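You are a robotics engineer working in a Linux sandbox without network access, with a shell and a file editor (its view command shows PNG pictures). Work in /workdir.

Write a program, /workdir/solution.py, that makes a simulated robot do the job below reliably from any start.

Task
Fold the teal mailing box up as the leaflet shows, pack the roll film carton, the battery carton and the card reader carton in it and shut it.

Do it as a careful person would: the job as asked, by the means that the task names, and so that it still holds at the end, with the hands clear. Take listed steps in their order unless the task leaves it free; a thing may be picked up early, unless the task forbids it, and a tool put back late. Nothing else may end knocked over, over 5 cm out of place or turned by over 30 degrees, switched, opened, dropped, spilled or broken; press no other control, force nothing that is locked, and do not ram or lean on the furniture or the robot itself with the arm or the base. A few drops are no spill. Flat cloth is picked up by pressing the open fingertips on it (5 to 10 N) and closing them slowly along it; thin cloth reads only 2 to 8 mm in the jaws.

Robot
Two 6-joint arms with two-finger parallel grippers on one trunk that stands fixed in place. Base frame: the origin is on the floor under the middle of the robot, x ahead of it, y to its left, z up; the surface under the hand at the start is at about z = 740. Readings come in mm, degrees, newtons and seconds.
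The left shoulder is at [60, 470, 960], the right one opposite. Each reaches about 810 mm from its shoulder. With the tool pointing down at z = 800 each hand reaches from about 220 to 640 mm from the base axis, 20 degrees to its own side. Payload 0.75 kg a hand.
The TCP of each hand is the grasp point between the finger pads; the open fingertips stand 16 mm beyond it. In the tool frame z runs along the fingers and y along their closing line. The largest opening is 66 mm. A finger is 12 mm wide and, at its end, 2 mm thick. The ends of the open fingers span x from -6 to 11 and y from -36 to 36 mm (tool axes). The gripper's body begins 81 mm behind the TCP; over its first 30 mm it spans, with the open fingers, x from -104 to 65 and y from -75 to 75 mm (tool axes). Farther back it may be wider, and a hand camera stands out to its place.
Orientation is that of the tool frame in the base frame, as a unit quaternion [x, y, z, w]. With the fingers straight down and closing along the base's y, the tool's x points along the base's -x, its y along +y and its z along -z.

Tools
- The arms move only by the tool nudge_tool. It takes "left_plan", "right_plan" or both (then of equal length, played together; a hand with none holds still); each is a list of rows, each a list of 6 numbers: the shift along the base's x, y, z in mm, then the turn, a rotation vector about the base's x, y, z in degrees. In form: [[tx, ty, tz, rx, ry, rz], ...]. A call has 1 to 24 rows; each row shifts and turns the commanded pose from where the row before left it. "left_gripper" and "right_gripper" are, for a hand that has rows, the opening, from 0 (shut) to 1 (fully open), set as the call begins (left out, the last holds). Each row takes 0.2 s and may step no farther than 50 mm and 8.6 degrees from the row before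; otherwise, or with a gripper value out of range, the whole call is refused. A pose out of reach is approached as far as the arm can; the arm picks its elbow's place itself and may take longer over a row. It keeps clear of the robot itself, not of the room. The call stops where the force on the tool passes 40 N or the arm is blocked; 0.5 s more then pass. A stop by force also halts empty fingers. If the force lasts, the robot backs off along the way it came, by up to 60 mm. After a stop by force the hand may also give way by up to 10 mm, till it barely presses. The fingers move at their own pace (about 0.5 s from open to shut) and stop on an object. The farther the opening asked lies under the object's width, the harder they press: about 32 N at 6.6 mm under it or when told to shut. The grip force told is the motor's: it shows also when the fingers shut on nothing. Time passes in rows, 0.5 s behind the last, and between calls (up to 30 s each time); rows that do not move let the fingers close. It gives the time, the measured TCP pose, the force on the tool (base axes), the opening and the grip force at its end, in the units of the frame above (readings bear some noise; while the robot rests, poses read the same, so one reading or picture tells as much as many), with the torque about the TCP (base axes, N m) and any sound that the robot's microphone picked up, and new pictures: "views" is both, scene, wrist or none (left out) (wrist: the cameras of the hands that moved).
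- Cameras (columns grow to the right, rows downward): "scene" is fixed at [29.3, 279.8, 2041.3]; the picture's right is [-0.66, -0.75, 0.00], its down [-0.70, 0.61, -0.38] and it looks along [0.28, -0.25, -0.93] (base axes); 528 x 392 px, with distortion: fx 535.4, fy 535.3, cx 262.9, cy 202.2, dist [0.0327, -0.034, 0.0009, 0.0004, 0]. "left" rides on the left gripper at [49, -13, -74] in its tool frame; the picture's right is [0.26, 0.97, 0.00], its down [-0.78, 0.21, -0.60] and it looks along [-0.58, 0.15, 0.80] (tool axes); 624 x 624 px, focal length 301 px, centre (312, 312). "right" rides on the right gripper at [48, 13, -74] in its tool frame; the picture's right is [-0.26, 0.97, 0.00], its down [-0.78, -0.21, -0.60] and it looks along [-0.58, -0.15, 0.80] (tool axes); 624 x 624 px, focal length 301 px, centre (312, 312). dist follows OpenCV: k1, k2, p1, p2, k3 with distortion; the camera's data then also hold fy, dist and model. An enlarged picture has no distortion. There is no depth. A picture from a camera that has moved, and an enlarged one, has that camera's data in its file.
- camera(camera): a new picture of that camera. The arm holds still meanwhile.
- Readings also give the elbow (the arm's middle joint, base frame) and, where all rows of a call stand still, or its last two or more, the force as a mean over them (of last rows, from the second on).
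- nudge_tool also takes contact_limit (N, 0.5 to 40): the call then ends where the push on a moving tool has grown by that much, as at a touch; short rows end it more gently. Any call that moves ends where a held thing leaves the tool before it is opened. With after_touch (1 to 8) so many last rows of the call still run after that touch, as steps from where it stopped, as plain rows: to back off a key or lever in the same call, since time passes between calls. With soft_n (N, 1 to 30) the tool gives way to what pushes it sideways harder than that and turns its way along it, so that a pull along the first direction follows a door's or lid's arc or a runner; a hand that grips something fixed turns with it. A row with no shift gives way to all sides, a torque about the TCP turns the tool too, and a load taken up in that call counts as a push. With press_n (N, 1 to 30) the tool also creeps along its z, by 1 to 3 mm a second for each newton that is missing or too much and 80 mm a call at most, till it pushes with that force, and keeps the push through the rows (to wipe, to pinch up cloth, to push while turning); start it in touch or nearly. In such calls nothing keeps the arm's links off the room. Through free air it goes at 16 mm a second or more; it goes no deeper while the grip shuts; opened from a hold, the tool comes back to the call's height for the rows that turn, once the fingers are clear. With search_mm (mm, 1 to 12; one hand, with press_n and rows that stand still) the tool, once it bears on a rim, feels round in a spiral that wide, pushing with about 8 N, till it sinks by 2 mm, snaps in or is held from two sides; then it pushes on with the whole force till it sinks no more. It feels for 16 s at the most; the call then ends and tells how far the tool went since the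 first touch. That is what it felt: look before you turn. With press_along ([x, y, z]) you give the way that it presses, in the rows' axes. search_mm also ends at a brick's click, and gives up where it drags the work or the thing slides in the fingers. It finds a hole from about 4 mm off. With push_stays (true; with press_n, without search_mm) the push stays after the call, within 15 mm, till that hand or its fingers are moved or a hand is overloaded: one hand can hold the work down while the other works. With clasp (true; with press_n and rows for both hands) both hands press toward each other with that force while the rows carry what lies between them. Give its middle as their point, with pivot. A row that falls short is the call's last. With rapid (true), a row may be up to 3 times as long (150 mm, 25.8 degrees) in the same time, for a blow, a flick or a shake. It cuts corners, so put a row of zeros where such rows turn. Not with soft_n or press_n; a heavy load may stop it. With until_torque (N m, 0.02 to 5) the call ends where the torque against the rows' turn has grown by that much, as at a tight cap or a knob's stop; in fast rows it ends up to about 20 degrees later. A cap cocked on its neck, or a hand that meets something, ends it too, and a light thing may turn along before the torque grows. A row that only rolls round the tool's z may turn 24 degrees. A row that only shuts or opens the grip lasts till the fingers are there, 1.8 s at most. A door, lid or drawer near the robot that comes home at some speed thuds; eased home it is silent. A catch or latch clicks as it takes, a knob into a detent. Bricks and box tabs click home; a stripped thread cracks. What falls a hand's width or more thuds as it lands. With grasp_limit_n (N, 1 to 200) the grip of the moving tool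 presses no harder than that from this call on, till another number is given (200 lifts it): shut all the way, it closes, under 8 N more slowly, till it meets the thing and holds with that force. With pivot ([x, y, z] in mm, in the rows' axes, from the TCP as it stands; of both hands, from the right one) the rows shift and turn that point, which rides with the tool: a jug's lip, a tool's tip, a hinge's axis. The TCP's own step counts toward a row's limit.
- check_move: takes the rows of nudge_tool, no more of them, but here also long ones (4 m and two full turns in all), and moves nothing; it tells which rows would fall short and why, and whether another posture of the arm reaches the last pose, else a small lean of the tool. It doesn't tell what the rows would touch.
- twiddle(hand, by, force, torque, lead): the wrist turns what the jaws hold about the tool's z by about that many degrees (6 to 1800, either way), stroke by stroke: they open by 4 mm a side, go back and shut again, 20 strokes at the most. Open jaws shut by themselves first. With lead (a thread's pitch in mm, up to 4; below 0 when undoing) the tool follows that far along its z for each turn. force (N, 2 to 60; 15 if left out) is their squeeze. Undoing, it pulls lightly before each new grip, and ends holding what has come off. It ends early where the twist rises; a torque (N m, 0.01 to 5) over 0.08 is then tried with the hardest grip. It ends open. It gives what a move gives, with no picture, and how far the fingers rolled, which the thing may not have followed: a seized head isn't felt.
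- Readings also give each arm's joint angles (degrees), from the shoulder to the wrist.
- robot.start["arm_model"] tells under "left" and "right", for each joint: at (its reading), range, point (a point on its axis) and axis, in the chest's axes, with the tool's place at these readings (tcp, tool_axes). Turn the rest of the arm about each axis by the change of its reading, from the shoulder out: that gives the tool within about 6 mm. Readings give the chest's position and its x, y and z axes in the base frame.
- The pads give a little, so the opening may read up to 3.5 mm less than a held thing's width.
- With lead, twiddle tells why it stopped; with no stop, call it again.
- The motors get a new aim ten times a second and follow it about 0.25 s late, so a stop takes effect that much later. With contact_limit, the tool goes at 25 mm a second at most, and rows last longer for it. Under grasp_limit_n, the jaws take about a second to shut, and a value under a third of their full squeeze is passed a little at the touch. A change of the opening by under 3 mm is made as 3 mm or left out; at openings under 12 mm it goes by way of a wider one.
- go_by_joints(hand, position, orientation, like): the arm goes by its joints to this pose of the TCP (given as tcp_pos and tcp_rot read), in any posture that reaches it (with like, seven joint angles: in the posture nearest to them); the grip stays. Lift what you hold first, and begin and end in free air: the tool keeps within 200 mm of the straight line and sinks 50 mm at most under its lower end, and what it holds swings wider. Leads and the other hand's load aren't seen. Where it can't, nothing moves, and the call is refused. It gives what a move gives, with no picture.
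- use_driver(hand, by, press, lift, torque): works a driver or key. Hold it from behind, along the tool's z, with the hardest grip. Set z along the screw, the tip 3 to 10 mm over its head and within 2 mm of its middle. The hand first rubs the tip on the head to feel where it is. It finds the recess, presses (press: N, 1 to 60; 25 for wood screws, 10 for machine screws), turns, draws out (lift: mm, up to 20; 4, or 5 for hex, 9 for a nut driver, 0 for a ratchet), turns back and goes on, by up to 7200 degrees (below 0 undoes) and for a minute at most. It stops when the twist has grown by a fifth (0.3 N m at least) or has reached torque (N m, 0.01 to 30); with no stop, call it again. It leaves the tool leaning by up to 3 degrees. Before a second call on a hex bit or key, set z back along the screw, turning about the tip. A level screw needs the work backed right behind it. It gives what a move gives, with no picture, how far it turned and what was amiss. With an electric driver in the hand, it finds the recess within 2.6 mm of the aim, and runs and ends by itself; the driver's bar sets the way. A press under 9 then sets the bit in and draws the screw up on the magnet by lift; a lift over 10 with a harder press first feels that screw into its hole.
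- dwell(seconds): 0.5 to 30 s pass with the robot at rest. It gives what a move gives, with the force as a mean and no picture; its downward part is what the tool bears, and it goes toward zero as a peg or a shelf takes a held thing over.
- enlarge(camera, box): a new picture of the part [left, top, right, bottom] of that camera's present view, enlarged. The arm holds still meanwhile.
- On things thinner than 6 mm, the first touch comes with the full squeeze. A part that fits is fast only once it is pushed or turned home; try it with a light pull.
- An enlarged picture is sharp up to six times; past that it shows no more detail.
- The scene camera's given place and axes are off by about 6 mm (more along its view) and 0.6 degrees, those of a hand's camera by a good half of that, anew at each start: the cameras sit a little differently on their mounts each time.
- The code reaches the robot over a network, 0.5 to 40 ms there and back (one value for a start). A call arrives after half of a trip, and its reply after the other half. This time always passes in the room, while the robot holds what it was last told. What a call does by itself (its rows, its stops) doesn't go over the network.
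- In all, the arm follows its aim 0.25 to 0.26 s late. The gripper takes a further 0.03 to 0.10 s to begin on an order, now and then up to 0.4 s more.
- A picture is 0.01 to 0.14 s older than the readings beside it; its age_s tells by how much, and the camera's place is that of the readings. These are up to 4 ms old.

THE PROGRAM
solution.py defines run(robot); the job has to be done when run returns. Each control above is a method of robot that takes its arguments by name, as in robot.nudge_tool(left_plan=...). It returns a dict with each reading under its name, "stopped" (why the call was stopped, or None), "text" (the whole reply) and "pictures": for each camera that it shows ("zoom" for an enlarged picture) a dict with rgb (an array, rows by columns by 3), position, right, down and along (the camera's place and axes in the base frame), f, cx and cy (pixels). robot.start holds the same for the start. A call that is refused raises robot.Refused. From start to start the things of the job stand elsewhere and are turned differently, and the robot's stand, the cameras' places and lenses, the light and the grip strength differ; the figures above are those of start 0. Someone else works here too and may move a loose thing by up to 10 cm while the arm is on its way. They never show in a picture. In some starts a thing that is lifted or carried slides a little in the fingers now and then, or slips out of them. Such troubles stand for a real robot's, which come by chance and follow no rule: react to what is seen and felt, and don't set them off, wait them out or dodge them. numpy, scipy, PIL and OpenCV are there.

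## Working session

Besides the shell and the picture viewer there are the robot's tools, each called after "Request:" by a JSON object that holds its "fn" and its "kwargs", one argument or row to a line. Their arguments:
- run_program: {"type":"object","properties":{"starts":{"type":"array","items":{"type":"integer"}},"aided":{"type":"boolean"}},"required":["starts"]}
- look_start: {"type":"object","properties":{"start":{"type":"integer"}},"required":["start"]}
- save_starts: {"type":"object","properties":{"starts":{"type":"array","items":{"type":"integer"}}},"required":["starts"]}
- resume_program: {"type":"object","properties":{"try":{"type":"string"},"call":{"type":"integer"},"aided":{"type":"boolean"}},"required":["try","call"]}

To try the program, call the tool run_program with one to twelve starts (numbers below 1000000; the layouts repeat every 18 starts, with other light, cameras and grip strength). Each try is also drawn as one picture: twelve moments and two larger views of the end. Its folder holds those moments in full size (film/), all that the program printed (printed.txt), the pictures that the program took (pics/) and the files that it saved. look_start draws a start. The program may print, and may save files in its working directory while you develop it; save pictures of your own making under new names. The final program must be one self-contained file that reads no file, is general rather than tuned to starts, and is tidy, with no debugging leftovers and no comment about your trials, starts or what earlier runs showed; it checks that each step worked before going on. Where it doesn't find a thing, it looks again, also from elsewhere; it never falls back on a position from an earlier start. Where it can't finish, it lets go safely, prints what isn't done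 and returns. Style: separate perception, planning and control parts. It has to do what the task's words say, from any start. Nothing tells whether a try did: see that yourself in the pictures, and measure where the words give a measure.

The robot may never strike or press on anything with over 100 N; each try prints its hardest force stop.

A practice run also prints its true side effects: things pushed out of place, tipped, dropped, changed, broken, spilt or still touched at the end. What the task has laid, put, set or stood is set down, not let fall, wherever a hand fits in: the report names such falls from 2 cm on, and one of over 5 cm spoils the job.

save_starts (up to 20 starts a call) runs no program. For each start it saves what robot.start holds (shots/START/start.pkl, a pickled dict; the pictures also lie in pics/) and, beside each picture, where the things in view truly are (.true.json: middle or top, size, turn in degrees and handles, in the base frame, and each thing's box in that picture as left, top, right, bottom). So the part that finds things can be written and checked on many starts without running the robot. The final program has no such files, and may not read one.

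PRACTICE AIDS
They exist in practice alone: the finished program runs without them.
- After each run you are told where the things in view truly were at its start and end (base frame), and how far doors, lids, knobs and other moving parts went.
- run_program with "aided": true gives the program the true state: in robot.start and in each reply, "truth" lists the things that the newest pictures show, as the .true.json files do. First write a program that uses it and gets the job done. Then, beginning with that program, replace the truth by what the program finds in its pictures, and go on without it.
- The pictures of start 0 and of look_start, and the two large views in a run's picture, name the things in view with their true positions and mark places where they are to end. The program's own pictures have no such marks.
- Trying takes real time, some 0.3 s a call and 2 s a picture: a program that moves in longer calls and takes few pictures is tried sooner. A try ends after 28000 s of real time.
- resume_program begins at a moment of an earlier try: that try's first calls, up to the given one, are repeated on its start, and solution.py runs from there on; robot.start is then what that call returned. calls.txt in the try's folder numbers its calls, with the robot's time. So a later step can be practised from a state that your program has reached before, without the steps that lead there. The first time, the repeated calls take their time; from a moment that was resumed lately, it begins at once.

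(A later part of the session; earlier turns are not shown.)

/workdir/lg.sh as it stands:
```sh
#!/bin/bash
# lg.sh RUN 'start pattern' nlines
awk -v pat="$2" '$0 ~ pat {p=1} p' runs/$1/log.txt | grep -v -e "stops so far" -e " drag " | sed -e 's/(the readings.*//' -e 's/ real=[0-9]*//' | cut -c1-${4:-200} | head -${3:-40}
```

```bash
cd /workdir; ./lg.sh 052_start5 '== .*locking the inner wall 2' 150 | sed -e 's/ear..=[0-9]* //g' -e 's/side.=9[0-9] //g' -e 's/front=[89][0-9] //g' -e 's/inner=[0-9]* //g' | cut -c1-170
```

```text
== #241 t=586 locking the inner wall 2
  worth 8.1
  #244 press L[-13 35 4] e[1 -0 0] F[3 -2 22] o0.0 T 313 107 -11 sideL=69 sideR=64 top=19
  #246 tip R[32 -61 66] e[-0 2 9] F[-4 -9 9] o64.8 T 313 107 -11 sideL=69 sideR=66 top=35
  #249 grip+press+ease L[-54 81 49] e[1 -1 -0] F[1 -1 4] o26.0 T 313 107 -11 sideL=69 sideR=66 top=35
  #250 grip+press+ease L[-54 82 48] e[1 -0 -1] F[1 0 8] o2.8 T 313 106 -11 sideL=70 sideR=66 top=35
  #251 grip+press+ease L[-41 82 36] e[2 -0 -2] F[7 -6 -9] o2.2 T 312 106 -10/1 sideL=89 sideR=67 top=35
  #252 grip+press+ease L[-42 81 38] e[1 -0 -0] F[6 -5 -6] o26.2 T 313 105 -10 sideL=78 sideR=68 top=34
  #256 grip+press+ease L[61 81 52] e[2 1 0] F[2 -1 4] o26.2 T 313 105 -10 sideR=69 top=35
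  #257 grip+press+ease L[61 80 51] e[1 -0 -1] F[1 -2 6] o2.8 T 313 105 -10 sideR=69 top=35
  #258 grip+press+ease L[41 79 36] e[-1 -1 -2] F[-1 -1 -8] o2.0 T 313 105 -10 top=36
  #259 grip+press+ease L[43 79 38] e[0 -1 -1] F[-1 1 -7] o26.0 T 313 105 -10 sideR=79 top=36
  #263 press L[1 101 3] e[1 0 0] F[-0 1 31] o0.0 T 313 104 -10 sideR=79 top=37
  #264 roll_front R[32 -57 53] e[0 -1 4] F[-3 -10 7] o64.4 T 313 104 -10 sideR=80 top=33
  #265 roll_front R[32 -51 45] e[0 4 9] F[-3 -7 9] o65.2 T 313 104 -10 sideR=82 top=28
  #266 roll_front R[33 -48 42] e[1 7 17] F[-3 -10 15] o55.6 T 313 104 -10 sideR=83 top=24
  #267 roll_front R[33 -54 29] e[1 3 11] F[-4 -14 11] o42.6 T 313 104 -10 sideR=84 top=31
  #268 roll_front R[33 -59 27] e[1 3 9] F[-2 -4 6] o32.8 T 313 104 -10 sideR=84 top=34
  #269 pinch R[31 -63 26] e[-1 5 7] F[-3 -8 0] o26.0 T 312 104 -10/1 sideR=86 top=39
  #271 lean_on R[31 -69 22] e[-1 -2 3] F[1 4 9] o10.4 T 312 106 -10/1 sideR=87 top=53
  #274 press L[-66 -69 60] e[-0 -1 0] F[0 1 13] o0.0 T 312 106 -10/2 sideL=88 sideR=88 top=60
  #275 lean_on L[-66 -69 60] e[-0 -1 0] F[1 -1 20] o0.0 T 312 106 -10/2 sideL=88 sideR=88 top=61
  #276 lean_on L[-66 -69 60] e[-0 -1 0] F[1 -2 25] o0.0 T 312 106 -11/2 sideL=88 sideR=88 top=62
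  #277 lean_on L[-66 -69 60] e[-0 -1 -0] F[3 -6 30] o0.0 T 312 106 -11/2 sideL=88 sideR=88 top=67
  #278 lean_on R[31 -70 20] e[-1 -3 -0] F[1 1 8] o9.0 T 312 105 -11/1 sideL=89 sideR=89 top=78
  #279 !! heard: click, click
  #279 lean_on R[31 -70 19] e[-1 -3 -1] F[0 -0 15] o9.0 T 312 105 -11/1 sideL=89 sideR=89 top=82
  #280 lean_on R[30 -72 14] e[-3 -4 -6] F[0 1 17] o9.6 T 313 104 -12 sideL=89 sideR=89 top=86
  #281 lean_on R[29 -72 11] e[-3 -5 -8] F[-1 -1 -3] o9.2 T 313 104 -12 sideL=89 sideR=89 top=88
  #282 lean_on R[30 -66 20] e[-2 1 1] F[5 17 -5] o20.6 T 313 104 -12 sideL=89 sideR=89 top=89
  #284 ease R[32 -68 17] e[-0 0 1] F[5 15 -4] o40.2 T 312 106 -11 sideL=89 sideR=89 top=88
  #285 ease R[32 -65 76] e[-0 -1 1] F[-1 -0 -6] o50.2 T 312 106 -11 sideL=89 sideR=89 top=88
  #288 fit 0.85 as 0.04 box [316.3 109.4] -10.4 top=95 sideL=88 | T 312 106 -11 earBL=72
== #288 t=679 sliding the box 0 (array([335.,  50.]), 10)
  worth 9.2
  worth 14.0
  #292 grip R[-1 -69 41] e[-1 -1 3] F[1 2 3] o36.2 T 312 106 -11 sideL=89 sideR=89 top=88
  #293 grip R[-1 -69 39] e[-1 -1 1] F[-1 -4 5] o9.8 T 312 105 -11 sideL=89 sideR=89 top=88
  #294 slide R[53 -120 39] e[0 -1 1] F[6 15 -4] o9.0 T 332 48 9/3 sideL=89 sideR=89 top=88
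  #295 ease R[52 -120 75] e[-0 -1 0] F[-0 -1 -5] o36.0 T 332 48 9 sideL=89 sideR=89 top=87
  #298 fit 0.83 as 0.01 box [335.6  52. ] 9.9 top=96 sideL=88 | T 332 48 9 
== #298 t=702 folding the right wing 1
  worth 4.0
  #301 press R[-0 3 6] e[-1 -2 1] F[4 3 25] o0.0 T 332 48 9 sideL=89 sideR=89 top=87
  #303 press L[98 200 2] e[-1 -0 -1] F[5 -4 34] o64.0 T 331 48 9 sideL=89 sideR=89 top=87
  #304 pinch L[97 199 3] e[-3 -1 -1] F[3 -4 18] o60.4 T 331 48 9 sideL=89 sideR=89 top=87
  #305 lift L[85 199 7] e[-10 -1 -13] F[-2 -5 9] o5.0 T 331 48 9 sideL=89 wingR=14 sideR=89 top=87
  #306 back L[106 198 32] e[1 -1 -0] F[-7 6 3] o63.6 T 331 48 10 sideL=89 wingR=14 sideR=89 top=87
  #307 fold L[18 198 13] e[3 -2 -2] F[4 -2 20] o63.2 T 330 48 11 sideL=89 wingR=172 sideR=89 top=87
  #308 ease L[58 199 44] e[1 -1 -1] F[-7 6 2] o63.6 T 330 48 11 sideL=89 wingR=91 sideR=89 top=87
  #311 fit 0.80 as 0.01 box [334.7  53.3] 11.0 top=96 sideL=88 wingR=91 | T 331 49 11 wingR=91
== #311 t=738 sliding the box 0 (array([345.,  60.]), -20)
  worth 9.6
  worth 16.0
  #315 grip R[-0 -68 42] e[-0 -0 4] F[2 2 4] o36.0 T 331 49 11 sideL=89 sideR=89 top=87
  #316 grip R[-0 -68 40] e[-0 -0 2] F[-1 -2 5] o9.0 T 330 50 11 sideL=89 sideR=89 top=87
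  #317 slide R[-25 -53 41] e[-1 0 3] F[-8 -9 1] o9.0 T 339 57 -19 sideL=89 sideR=89 top=87
  #318 ease R[-25 -53 75] e[-2 1 0] F[-1 -1 -6] o36.0 T 339 57 -19 sideL=89 sideR=89 top=85
  #321 fit 0.87 as 0.03 box [343.4  60.6] -18.7 top=97 sideL=88 wingR=91 | T 339 57 -19 wingR=91
== #321 t=760 folding the left wing 1
  worth 9.7
  #325 press R[-1 2 6] e[0 -3 1] F[2 7 28] o0.0 T 339 57 -19 sideL=89 sideR=89 top=85
  #327 press L[-96 212 3] e[2 -0 -0] F[-3 3 26] o63.6 T 339 57 -19 sideL=89 sideR=89 top=85
  #328 pinch L[-98 212 3] e[3 -0 -1] F[-0 0 9] o59.4 T 339 57 -19 wingL=2 sideL=89 sideR=89 top=85
  #329 lift L[-97 212 20] e[-2 -0 -1] F[-16 3 30] o41.8 T 339 57 -19 wingL=48 sideL=89 sideR=89 top=85
  #330 back L[-103 211 32] e[2 -1 -1] F[7 -3 -4] o64.0 T 339 57 -19 wingL=21 sideL=89 sideR=89 top=85
  #331 fold L[-17 212 14] e[-2 -0 -1] F[-5 1 24] o63.2 T 339 57 -19 wingL=172 sideL=89 sideR=89 top=85
  #332 ease L[-55 212 44] e[3 -1 0] F[8 -3 -5] o64.0 T 339 57 -19 wingL=92 sideL=89 sideR=89 top=85
  #335 fit 0.83 as 0.01 box [343.6  60.6] -19.0 top=97 sideL=88 wingL=91 wingR=92 | T 339 57 -19 wingL=91 wingR=91
== #335 t=796 sliding the box 0 (array([330.,  43.]), 0)
  worth 10.0
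  worth 16.0
  #339 grip R[-2 -68 41] e[-2 0 3] F[0 2 3] o36.0 T 339 57 -19 sideL=89 sideR=89 top=85
  #340 grip R[-2 -70 36] e[-2 -2 -2] F[-0 6 5] o8.8 T 339 56 -19 sideL=89 sideR=89 top=85
  #341 slide R[14 -86 38] e[-1 -1 0] F[4 16 -4] o8.8 T 328 39 -1 sideL=89 sideR=89 top=85
  #342 ease R[15 -86 75] e[-0 -1 0] F[0 -1 -6] o35.8 T 328 39 -1 sideL=89 sideR=89 top=84
  #345 fit 0.84 as 0.01 box [332.2  43.2] -0.6 top=98 sideL=88 wingL=91 wingR=92 | T 328 39 -1 wingL=91 wingR=91
== #345 t=818 folding the lid flap 1
  worth 12.0
  #348 press R[0 3 6] e[-0 -2 1] F[6 8 23] o0.0 T 328 39 -1 sideL=89 sideR=89 top=84
  #350 press L[-5 272 2] e[0 -1 -1] F[0 2 30] o63.4 T 328 39 -1 sideL=89 sideR=89 top=84
  #351 pinch L[-4 275 3] e[1 -1 -0] F[6 -3 11] o55.2 T 328 39 -1 sideL=89 flap=2 sideR=89 top=84
  #352 lift L[-4 273 19] e[1 2 -0] F[-8 10 30] o41.6 T 328 39 -1 sideL=89 flap=47 sideR=89 top=84
  #353 !! stopped in row 2 (left hand): the force on the tool passed its limit at 42 N 
  #353 back L[-4 276 26] e[1 -4 -6] F[-6 5 4] o48.4 T 328 40 -1 sideL=89 flap=18 sideR=89 top=84
PRINT While folding the lid flap: a move was cut short: stopped in row 2 (left hand): the force on the tool passed its limit at 42 N 
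  #358 fit 0.84 as 0.01 box [331.7  42.8] -0.7 top=98 flap=12 sideL=88 wingL=90 sideR=89 wingR=92 | T 327 39 -1 wingL=91 flap=18 wingR=91
== #358 t=845 folding the lid flap 2
  worth 6.8
  #362 press R[-0 43 6] e[-0 -1 1] F[5 8 28] o0.0 T 327 39 -1 sideL=89 sideR=89 top=84
  #364 press L[-5 274 2] e[0 0 -1] F[1 2 26] o64.2 T 327 39 -1 sideL=89 flap=18 wingR=91 sideR=89 top=84
  #365 pinch L[-5 278 4] e[-0 2 0] F[6 -1 11] o42.4 T 327 39 -1 sideL=89 flap=21 wingR=91 sideR=89 top=84
  #366 lift L[-5 271 18] e[-0 0 -2] F[-6 7 26] o38.8 T 327 39 -1 wingL=91 sideL=89 flap=66 wingR=91 sideR=89
  #367 back L[-4 280 32] e[1 -0 0] F[8 -4 -5] o64.0 T 327 39 -1 sideL=89 flap=30 sideR=89 top=84
  #368 fold L[-5 219 40] e[0 2 -3] F[-3 7 2] o64.8 T 327 39 -1 wingL=91 sideL=89 flap=105 wingR=91 sideR=89
  #369 ease L[-4 261 25] e[1 -0 0] F[2 -0 4] o64.0 T 327 39 -1 sideL=89 flap=51 wingR=91 sideR=89 top=84
  #372 fit 0.84 as 0.01 box [332.   43.5] -0.6 top=98 flap=51 sideL=88 wingL=91 sideR=89 wingR=92 | T 328 39 -1 wingL=91 flap=51 wingR=91
== #372 t=880 squaring the right back ear 1
  worth 3.3
  #375 press R[-35 -17 5] e[0 -2 1] F[4 6 26] o0.0 T 328 40 -1 sideL=89 sideR=89 top=84
  #377 fold L[72 19 26] e[-0 -4 7] F[-12 1 -3] o0.0 T 335 35 -7 sideL=89 wingR=91 sideR=89 top=84
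  #378 ease L[48 95 20] e[0 -1 0] F[7 -5 -6] o0.0 T 335 34 -7 sideL=89 wingR=91 top=84
  #381 fit 0.83 as 0.02 box [340.   38.6] -6.4 top=99 flap=51 sideL=88 wingL=91 sideR=89 wingR=92 | T 335 35 -7 wingL=91 flap=51 wingR=91
== #381 t=918 sliding the box 0 (array([330.,  43.]), 0)
  worth 10.0
  worth 16.0
  #385 grip R[-0 -68 39] e[-0 0 1] F[2 3 3] o36.0 T 335 35 -7 sideL=89 sideR=89 top=84
  #386 grip R[-0 -68 37] e[-0 -0 -1] F[1 -2 4] o8.8 T 335 35 -7 sideL=89 sideR=89 top=84
  #387 slide R[-3 -65 37] e[0 -1 -1] F[-6 -13 0] o8.8 T 326 39 -1 sideL=89 sideR=89 top=84
  #388 ease R[-3 -64 73] e[-0 -0 -2] F[0 -2 -6] o35.8 T 326 39 -1 sideL=89 sideR=89 top=83
  #391 fit 0.83 as 0.02 box [330.6  43.4] -0.6 top=99 flap=51 sideL=88 wingL=91 sideR=89 wingR=92 | T 326 39 -1 wingL=91 flap=51 wingR=91
== #391 t=939 squaring the left back ear 1
  worth 3.3
  #394 press R[-1 4 7] e[-1 -0 1] F[3 5 19] o0.0 T 326 39 -1 sideL=89 sideR=89 top=83
  #396 fold L[-74 22 19] e[1 0 -0] F[10 -2 2] o0.0 T 326 39 -1 wingL=91 sideL=89 sideR=89 top=82
  #397 ease L[-51 95 23] e[-0 -2 2] F[6 -4 -6] o0.0 T 326 40 -1 wingL=91 sideL=89 sideR=89 top=82
  #400 fit 0.82 as 0.02 box [330.   43.8] -0.5 top=100 flap=51 sideL=88 wingL=91 sideR=89 wingR=92 | T 326 40 -1 wingL=91 flap=51 wingR=91
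== #400 t=971 raising the back wall 1
  worth 10.7
  #403 press R[1 5 6] e[1 -0 1] F[3 4 17] o0.0 T 326 40 -1 sideL=89 sideR=89 top=82
  #405 grip+lift+ease L[-1 272 19] e[-1 0 0] F[-6 1 5] o36.0 T 326 40 -1 sideL=89 flap=51 sideR=89 top=82
  #406 grip+lift+ease L[-0 271 18] e[-0 -1 -1] F[-6 2 6] o2.0 T 326 40 -1 sideL=89 flap=51 sideR=89 top=82
  #407 grip+lift+ease L[0 207 149] e[0 0 1] F[6 -5 1] o2.0 T 326 40 -1 sideL=89 lid=5 flap=50 sideR=89 top=82
  #408 grip+lift+ease L[0 219 138] e[0 -1 0] F[6 -5 -0] o2.0 T 326 40 -1 sideL=89 lid=3 flap=50 sideR=89 top=82
  #409 grip+lift+ease L[1 221 180] e[1 -0 -1] F[1 -1 -6] o36.0 T 326 40 -1 back=23 sideL=89 flap=50 sideR=89 top=82
  #412 fit 0.85 as 0.01 box [330.1  44.1] -0.5 top=100 back=22 flap=51 sideL=88 wingL=91 sideR=89 wingR=91 | T 326 40 -1 wingL=91 flap=50 wingR=91
== #412 t=1000 packing the roll film carton 1
  #413 carton roll film [ 543.3 -249.   747.2] 80.7 28.0 c0.54 | T ([536.0, -252.0, 762.0], 82.0, 0)
  #415 carton roll film [ 542.7 -245.4  747.2] 82.0 28.0 c0.52 | T ([536.0, -252.0, 762.0], 82.0, 0)
  #416 pick R[216 -292 58] e[1 -0 1] F[4 1 3] o51.6 T 326 40 -1 flap=50 earFR=90
  #417 pick R[216 -291 19] e[1 0 0] F[1 0 4] o51.6 T 326 40 -1 flap=50 earFR=90
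  #418 pick R[218 -291 13] e[3 0 12] F[-14 -7 16] o49.2 T 326 40 -1 flap=50 earFR=90
  #419 pick R[216 -291 15] e[1 1 -1] F[0 -1 -6] o51.6 T 326 40 -1 flap=50 earFR=90
  #420 pick R[216 -291 17] e[1 0 1] F[9 4 0] o27.8 T 326 40 -1 flap=50 earFR=90
  #421 pick R[215 -291 39] e[1 1 -2] F[0 0 -5] o27.8 T 326 40 -1 flap=50 earFR=90
  #422 put R[-2 39 89] e[2 0 1] F[2 4 3] o27.8 T 326 40 -1 back=23 sideL=89 sideR=89 top=82
  #423 carton roll film [ 0.  -0.3  0. ] -0.2 28.0 c0.55 | T ([328.0, 79.0, 836.0], -1.0, 0)
  #424 put R[-3 38 10] e[1 -1 0] F[1 2 9] o27.8 T 326 40 -1 back=23 sideL=89 sideR=89 top=82
  #425 put R[-3 37 7] e[0 -2 -3] F[-4 -12 6] o37.0 T 326 40 -1 back=23 sideL=89 sideR=89 top=82
  #426 put R[-4 40 86] e[-0 1 -2] F[0 -1 -6] o36.8 T 326 41 -1 back=23 sideL=89 sideR=89 top=82
  #427 carton roll film [331.2  82.9 742.2] 179.5 28.0 c0.49 | T ([327.0, 79.0, 757.0], -1.0, 0)
  #429 fit 0.84 as 0.02 box [330.4  44.9] -0.5 top=100 back=22 flap=51 sideL=88 wingL=91 sideR=89 wingR=91 | T 326 41 -1 wingL=91 flap=50 wingR=91
== #429 t=1028 packing the battery carton 1
  #430 carton battery [ 460.1 -227.6  747.2] 73.2 42.0 c0.71 | T ([453.0, -230.0, 759.0], 73.0, 0)
  #432 carton battery [ 460.2 -225.3  747.2] 73.1 42.0 c0.68 | T ([453.0, -230.0, 759.0], 73.0, 0)
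  #433 pick R[133 -273 59] e[2 0 2] F[3 2 3] o65.8 T 326 41 -1 flap=50 top=82
  #434 pick R[133 -272 21] e[2 1 1] F[2 2 4] o65.8 T 326 41 -1 flap=50 top=82
  #435 pick R[135 -272 13] e[4 1 11] F[-11 -9 20] o63.4 T 326 41 -1 flap=50 top=82
  #436 pick R[132 -271 17] e[1 1 0] F[3 2 -6] o65.8 T 326 41 -1 flap=50 top=82
  #437 pick R[132 -271 18] e[2 1 1] F[5 3 0] o42.0 T 326 41 -1 flap=50 top=82
```

```bash
cd /workdir; ./lg.sh 052_start5 '#438' 150 | grep -v " pick " | sed -e 's/ear..=[0-9]* //g' -e 's/side.=[89][0-9] //g' -e 's/front=[89][0-9] //g' -e 's/inner=[0-9]* //g' | cut -c1-170
```

```text
  #439 put R[-31 -19 90] e[0 -2 0] F[-2 -3 2] o42.0 T 326 41 -1 back=23 wingL=91 top=82
  #440 carton battery [ 0.3 -0.4  0. ] -0.0 42.0 c0.73 | T ([296.0, 25.0, 832.0], 89.0, 0)
  #441 put R[-31 -18 12] e[0 -1 0] F[1 1 9] o42.0 T 326 41 -1 back=23 top=82
  #442 put R[-31 -19 8] e[-0 -2 -4] F[-3 -7 4] o51.2 T 326 41 -1 back=23 top=82
  #443 put R[-31 -17 89] e[0 0 -1] F[-1 -1 -7] o51.0 T 326 41 -1 back=23 wingL=91 top=82
  #444 carton battery [300.   31.1 742.2] 89.6 42.0 c0.61 | T ([296.0, 27.0, 754.0], 89.0, 0)
  #446 fit 0.84 as 0.02 box [330.5  45. ] -0.5 top=101 back=22 flap=51 wingL=91 wingR=91 | T 326 41 -1 wingL=91 flap=50 wingR=91
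== #446 t=1055 packing the card reader carton 1
  #447 carton card reader [ 375.5 -213.7  747.2] 81.4 38.0 c0.79 | T ([370.0, -217.0, 758.0], 81.0, 0)
  #449 carton card reader [ 376.  -212.9  747.2] 81.0 38.0 c0.74 | T ([370.0, -217.0, 758.0], 81.0, 0)
  #456 put R[49 -55 99] e[-0 0 1] F[-9 -15 -1] o37.2 T 326 41 -1 back=23 wingR=91 top=82
  #457 put R[31 -21 86] e[-0 -0 1] F[3 4 4] o37.2 T 326 41 -1 back=23 wingR=91 top=82
  #458 carton card reader [ 5.9 -0.6  0. ] 0.3 38.0 c0.65 | T ([357.0, 25.0, 828.0], -91.0, 4)
  #459 put R[31 -20 11] e[0 0 3] F[4 7 14] o37.2 T 326 41 -1 back=23 top=82
  #460 put R[30 -21 4] e[-1 -1 -3] F[-6 -11 5] o47.0 T 326 41 -1 back=23 top=82
  #461 put R[30 -19 85] e[-1 1 -0] F[-1 -0 -6] o47.2 T 326 41 -1 back=23 wingR=91 top=82
  #462 carton card reader [361.2  30.2 742.2] 90.0 38.0 c0.89 | T ([357.0, 26.0, 753.0], -91.0, 0)
  #464 fit 0.84 as 0.01 box [330.6  45.4] -0.4 top=101 back=22 flap=51 wingL=91 wingR=91 | T 326 41 -1 wingL=91 flap=50 wingR=91
== #464 t=1086 shutting the lid 1
  worth 15.0
  #467 press R[0 -68 59] e[0 0 1] F[2 -1 18] o0.0 T 326 41 -1 back=23 top=82
  #469 lift+fold L[0 -1 130] e[0 1 -1] F[-5 9 3] o0.0 T 326 41 -1 wingL=91 lid=45 flap=50 wingR=91 top=82
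  #470 take R[2 -103 173] e[2 -0 0] F[-1 -0 -7] o0.0 T 326 40 -1 back=90 wingL=91 lid=45 flap=50 wingR=91 top=82
  #471 take R[1 -40 142] e[1 -0 2] F[1 1 5] o49.8 T 326 39 -1 back=90 wingL=91 lid=53 flap=63 wingR=91 top=82
  #472 prop+brace L[-1 77 47] e[-1 -2 2] F[1 -1 -4] o0.0 T 326 39 -1 back=90 wingL=91 lid=53 flap=64 wingR=91 top=82
  #473 fold R[1 -31 85] e[1 -1 -1] F[8 11 -0] o50.8 T 326 39 -1 back=90 wingL=91 lid=68 flap=111 wingR=91 top=82
  #474 tuck R[1 -37 67] e[1 -0 -1] F[8 10 -3] o50.4 T 326 39 -1 back=90 lid=78 flap=108 wingR=91 top=82
  #475 shut R[0 -51 58] e[0 -3 3] F[5 10 30] o61.6 T 324 31 -1 back=88 lid=92 flap=88 wingR=91 top=82
  #476 ease R[2 -44 89] e[2 1 8] F[-3 -6 -3] o61.6 T 325 34 -1 back=88 lid=92 flap=88 wingR=91 top=82
  #477 ease L[2 103 64] e[2 -2 -0] F[6 -5 -5] o0.0 T 325 34 -1 back=88 lid=92 flap=88 wingR=91 top=82
  #481 fit 0.83 as 0.03 box [329.8  37.9] -0.4 top=102 back=86 lid=92 flap=90 wingL=90 wingR=90 | T 325 34 -1 
PRINT The box is folded, packed and shut.
end real s 1708 t 1131.4 {'folding the right side wall': 1, 'folding the left side wall': 2, 'folding the left front ear': 1, 'folding the left back ear': 1, 'standing th
```

View /workdir/runs/052_start5/film.png

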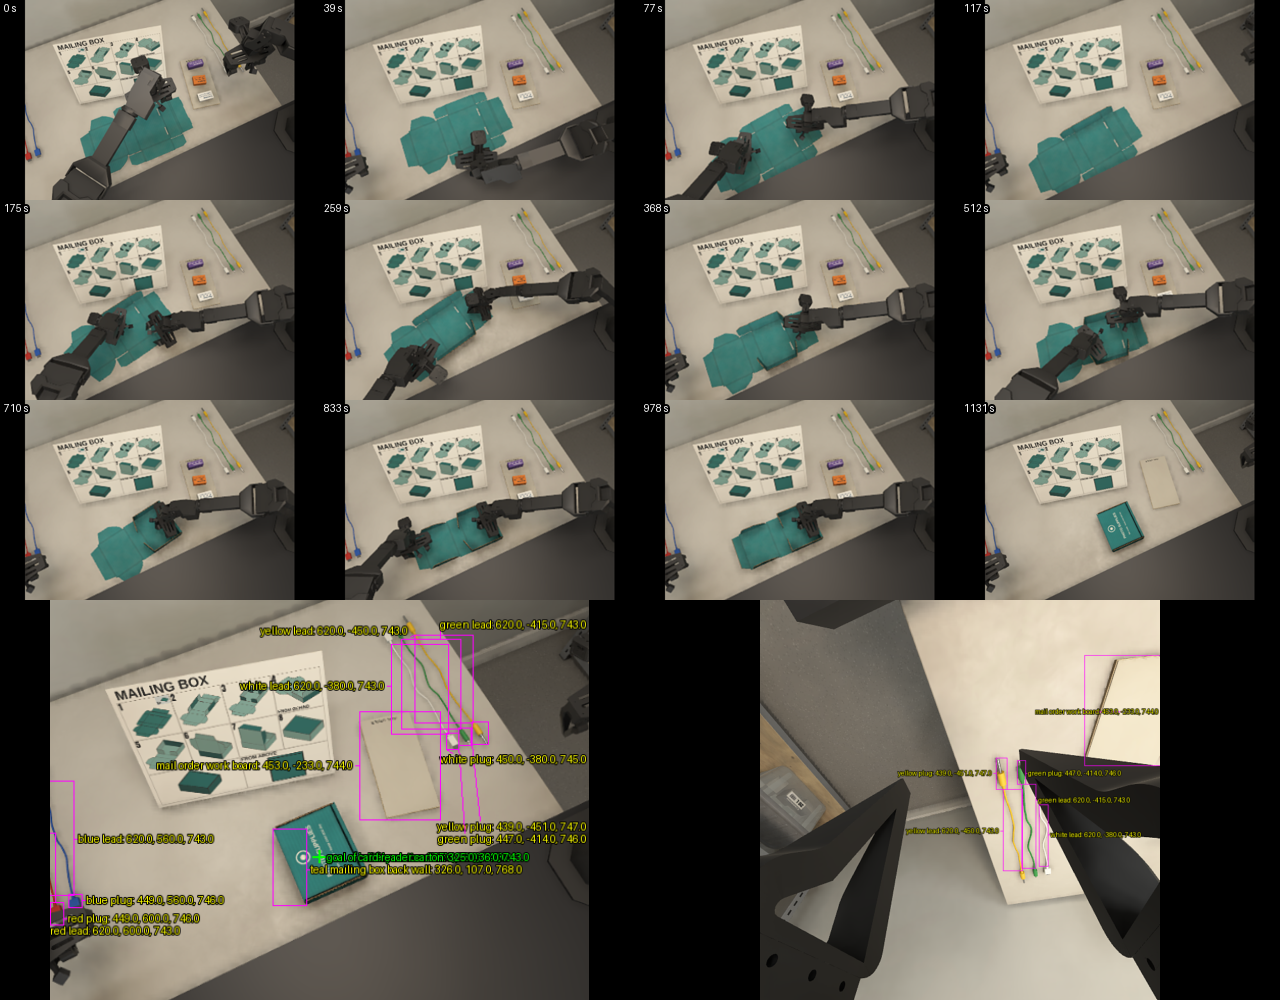

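```bash
cd /workdir; cp -r dev old/dev_ctx9a
cat tmp/ed.py; cat dev/c_model.py; cat dry.py
```

```text
def sub(p,*pairs):
    s=open(p).read()
    for a,b in pairs:
        assert s.count(a)==1,(p,a,s.count(a)); s=s.replace(a,b)
    open(p,'w').write(s)
def between(p,a,b,new):
    s=open(p).read(); i=s.index(a); j=s.index(b,i) if b else len(s); open(p,'w').write(s[:i]+new+s[j:])
TABLE_Z = 740.0
CARD = 3.0


def mirrored(half):
    return half + [(-x, y) for x, y in reversed(half)]


def make_panels():
    """name: (parent, point on the crease, crease axis, outline), all in the flat blank's frame."""
    panels = {
        "base": (None, None, None, mirrored([(86.5, -71.5), (86.5, 71.5)])),
        "front": ("base", (0, -71.5), (-1, 0), mirrored([(88.3, -125.6), (88.3, -78), (86.5, -71.5)])),
        "top": ("front", (0, -124.6), (-1, 0), mirrored([(84.5, -131.2), (84.5, -124.6)])),
        "inner": ("top", (0, -131.2), (-1, 0), mirrored(
            [(30.3, -183.3), (32.3, -186.2), (63.5, -186.2), (65.5, -183.3), (81.3, -183.3), (84.3, -131.2)])),
        "back": ("base", (0, 71.5), (1, 0), mirrored([(86.6, 71.5), (86.6, 125.6)])),
        "lid": ("back", (0, 124.9), (1, 0), mirrored([(82.8, 124.9), (82.8, 258.2)])),
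        "flap": ("lid", (0, 257.8), (1, 0), mirrored([(77.3, 257.8), (65.5, 302.3)])),
    }
    ear = [(90, 68.3), (138.1, 68.3), (138.1, 108.5), (128.2, 128.4), (90, 128.4)]
    wing = [(82.2, 131.5), (91.4, 133.5), (100.3, 139.1), (109.3, 149.1), (118.2, 163), (127.2, 181),
            (127.2, 233.7), (82.2, 251.2)]
    side = [(86.5, -69.1), (139.8, -69.1), (139.8, 69.1), (86.5, 69.1)]
    for tag, s in (("L", -1), ("R", 1)):
        panels["side" + tag] = ("base", (s * 86.5, 0), (0, -s), [(s * x, y) for x, y in side][::s])
        panels["wing" + tag] = ("lid", (s * 82.2, 0), (0, -s), [(s * x, y) for x, y in wing][::s])
        for end, e in (("F", -1), ("B", 1)):
            panels["ear" + end + tag] = ("side" + tag, (0, e * 68.3), (e, 0),
                                         [(s * x, e * y) for x, y in ear][::s * e])
    return {name: (parent, parent and vec(*point, CARD / 2), parent and vec(*axis, 0), np.array(outline, float))
            for name, (parent, point, axis, outline) in panels.items()}


PANELS = make_panels()
CREASES = [name for name in PANELS if name != "base"]
SLOTS = [np.array([(s * 29.4, -67.8), (s * 29.4, -63.2), (s * 66.2, -63.2), (s * 66.2, -67.8)][::s])
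         for s in (-1, 1)]


def panel_poses(angles):
    """Where each panel's points of the flat blank have gone, in the box's frame."""
    poses = {}
    for name, (parent, point, axis, _) in PANELS.items():
        poses[name] = poses[parent] @ turn_about(point, axis * angles.get(name, 0.0)) if parent else np.eye(4)
    return poses


LOCKED = dict(front=90.0, top=86.0, inner=94.0, sideL=89.0, sideR=89.0, earFL=90.0, earFR=90.0)
SHUT = dict(back=89.0, lid=90.0, flap=90.0, wingL=90.0, wingR=90.0)


def is_locked(angles):
    """Whether the inner wall is rolled home over the front ears."""
    return angles.get("front", 0) > 80 and angles["top"] + angles["inner"] > 165


def is_shut(angles):
    return angles.get("back", 0) > 80 and angles["back"] + angles["lid"] > 174


def covered(angles):
    """The panels that lie between others."""
    return ("earFL", "earFR") * int(is_locked(angles)) + ("wingL", "wingR", "flap", "earBL", "earBR") * int(is_shut(angles))


def inside(outline, points):
    x, y = points[..., 0, None], points[..., 1, None]
    a, b = outline, np.roll(outline, -1, 0)
    crosses = (a[:, 1] > y) != (b[:, 1] > y)
    at = a[:, 0] + (y - a[:, 1]) * (b[:, 0] - a[:, 0]) / (b[:, 1] - a[:, 1] + 1e-9)
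    return (crosses & (x < at)).sum(-1) % 2 == 1


def make_edges(spacing=4.0):
    """Points on the edges of each panel, the outward normals there, and whether the edge is cut or a crease."""
    edges = {}
    for name, (_, _, _, outline) in PANELS.items():
        points, normals = [], []
        for loop in [outline] + (SLOTS if name == "base" else []):
            for a, b in zip(loop, np.roll(loop, -1, 0)):
                length = np.linalg.norm(b - a)
                count = int((length - 2) / spacing + 0.5)
                for s in (np.arange(count) + 0.5) / max(count, 1):
                    points.append(a + (b - a) * s)
                    normals.append(vec(b[1] - a[1], a[0] - b[0]) / length)
        points, normals = np.array(points), np.array(normals)
        cut = np.ones(len(points), bool)
        for other in PANELS:
            if other != name:
                cut &= ~inside(PANELS[other][3], points + 0.6 * normals)
        edges[name] = (points, normals, cut)
    return edges


EDGES = make_edges()


# dry run of the whole job with a perfect robot and no pictures: python3 dry.py LAYOUT...
import os,sys,json,glob; os.environ['DRY']='1'
os.makedirs('/workdir/tmp/dry'+sys.argv[1],exist_ok=True); os.chdir('/workdir/tmp/dry'+sys.argv[1])
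src=open('/workdir/solution.py').read()
for s in sys.argv[1:]:
    exec(src)
    st=pickle.load(open(f'/workdir/shots/{s}/start.pkl','rb'))
    TT={t['name']:t for t in json.load(open(glob.glob(f'/workdir/shots/{s}/pics/*scene.true.json')[0]))['things']}
    class R:
        start=st
        class Refused(Exception): pass
    N=[0]; T=[0]
    def _call(self,name,**kw):
        for h,a in self.arms.items():
            a.readings=a.wanted if a.wanted is not None else a.readings
            if h+'_gripper' in kw: a.opening=kw[h+'_gripper']*66 or W[0]
        N[0]+=1; T[0]+=0.5+0.2*len(kw.get('left_plan') or kw.get('right_plan') or []); self.reply=dict(stopped=None,text='',pictures={},t=T[0]); return self.reply
    W=[0]
    def survey(self):
        for h in HANDS: self.rig.jump(h,self.hands.parked[h])
        t=TT['teal mailing box']; self.world.box=flat_pose(*t['centre'][:2],t['yaw'],740); self.world.far=max(490,self.world.corners()[:,0].max()-30)
    def find(self,n,*a):
        t=TT[n+' carton']; W[0]=CARTONS[n][1]; return Carton(n,flat_pose(*t['centre'][:2],t['yaw'],748),CARTONS[n],1)
    def look(self,*a): W[0]=0; self.hands.withdraw()
    Eyes.survey=survey; Eyes.look=look; Eyes.confirm=lambda s:None; Eyes.find=find; Eyes.find_below=lambda s,h,c,l:c; Eyes.find_in_hand=lambda s,h,c,g:g
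    Job.get_under=lambda self,h,s:self.hands.perform(h,s,'scoop')
    exec(os.environ.get('PRE',''))
    run(R()); builtins.print(s,'calls',N[0],'sim s',round(T[0]),'real',round(time.time()-T0),' '.join(l.split()[1] if l.startswith('  worth') else '|'+l.split()[-2][:5] for l in open('log.txt') if l.startswith(('  worth','=='))))
```

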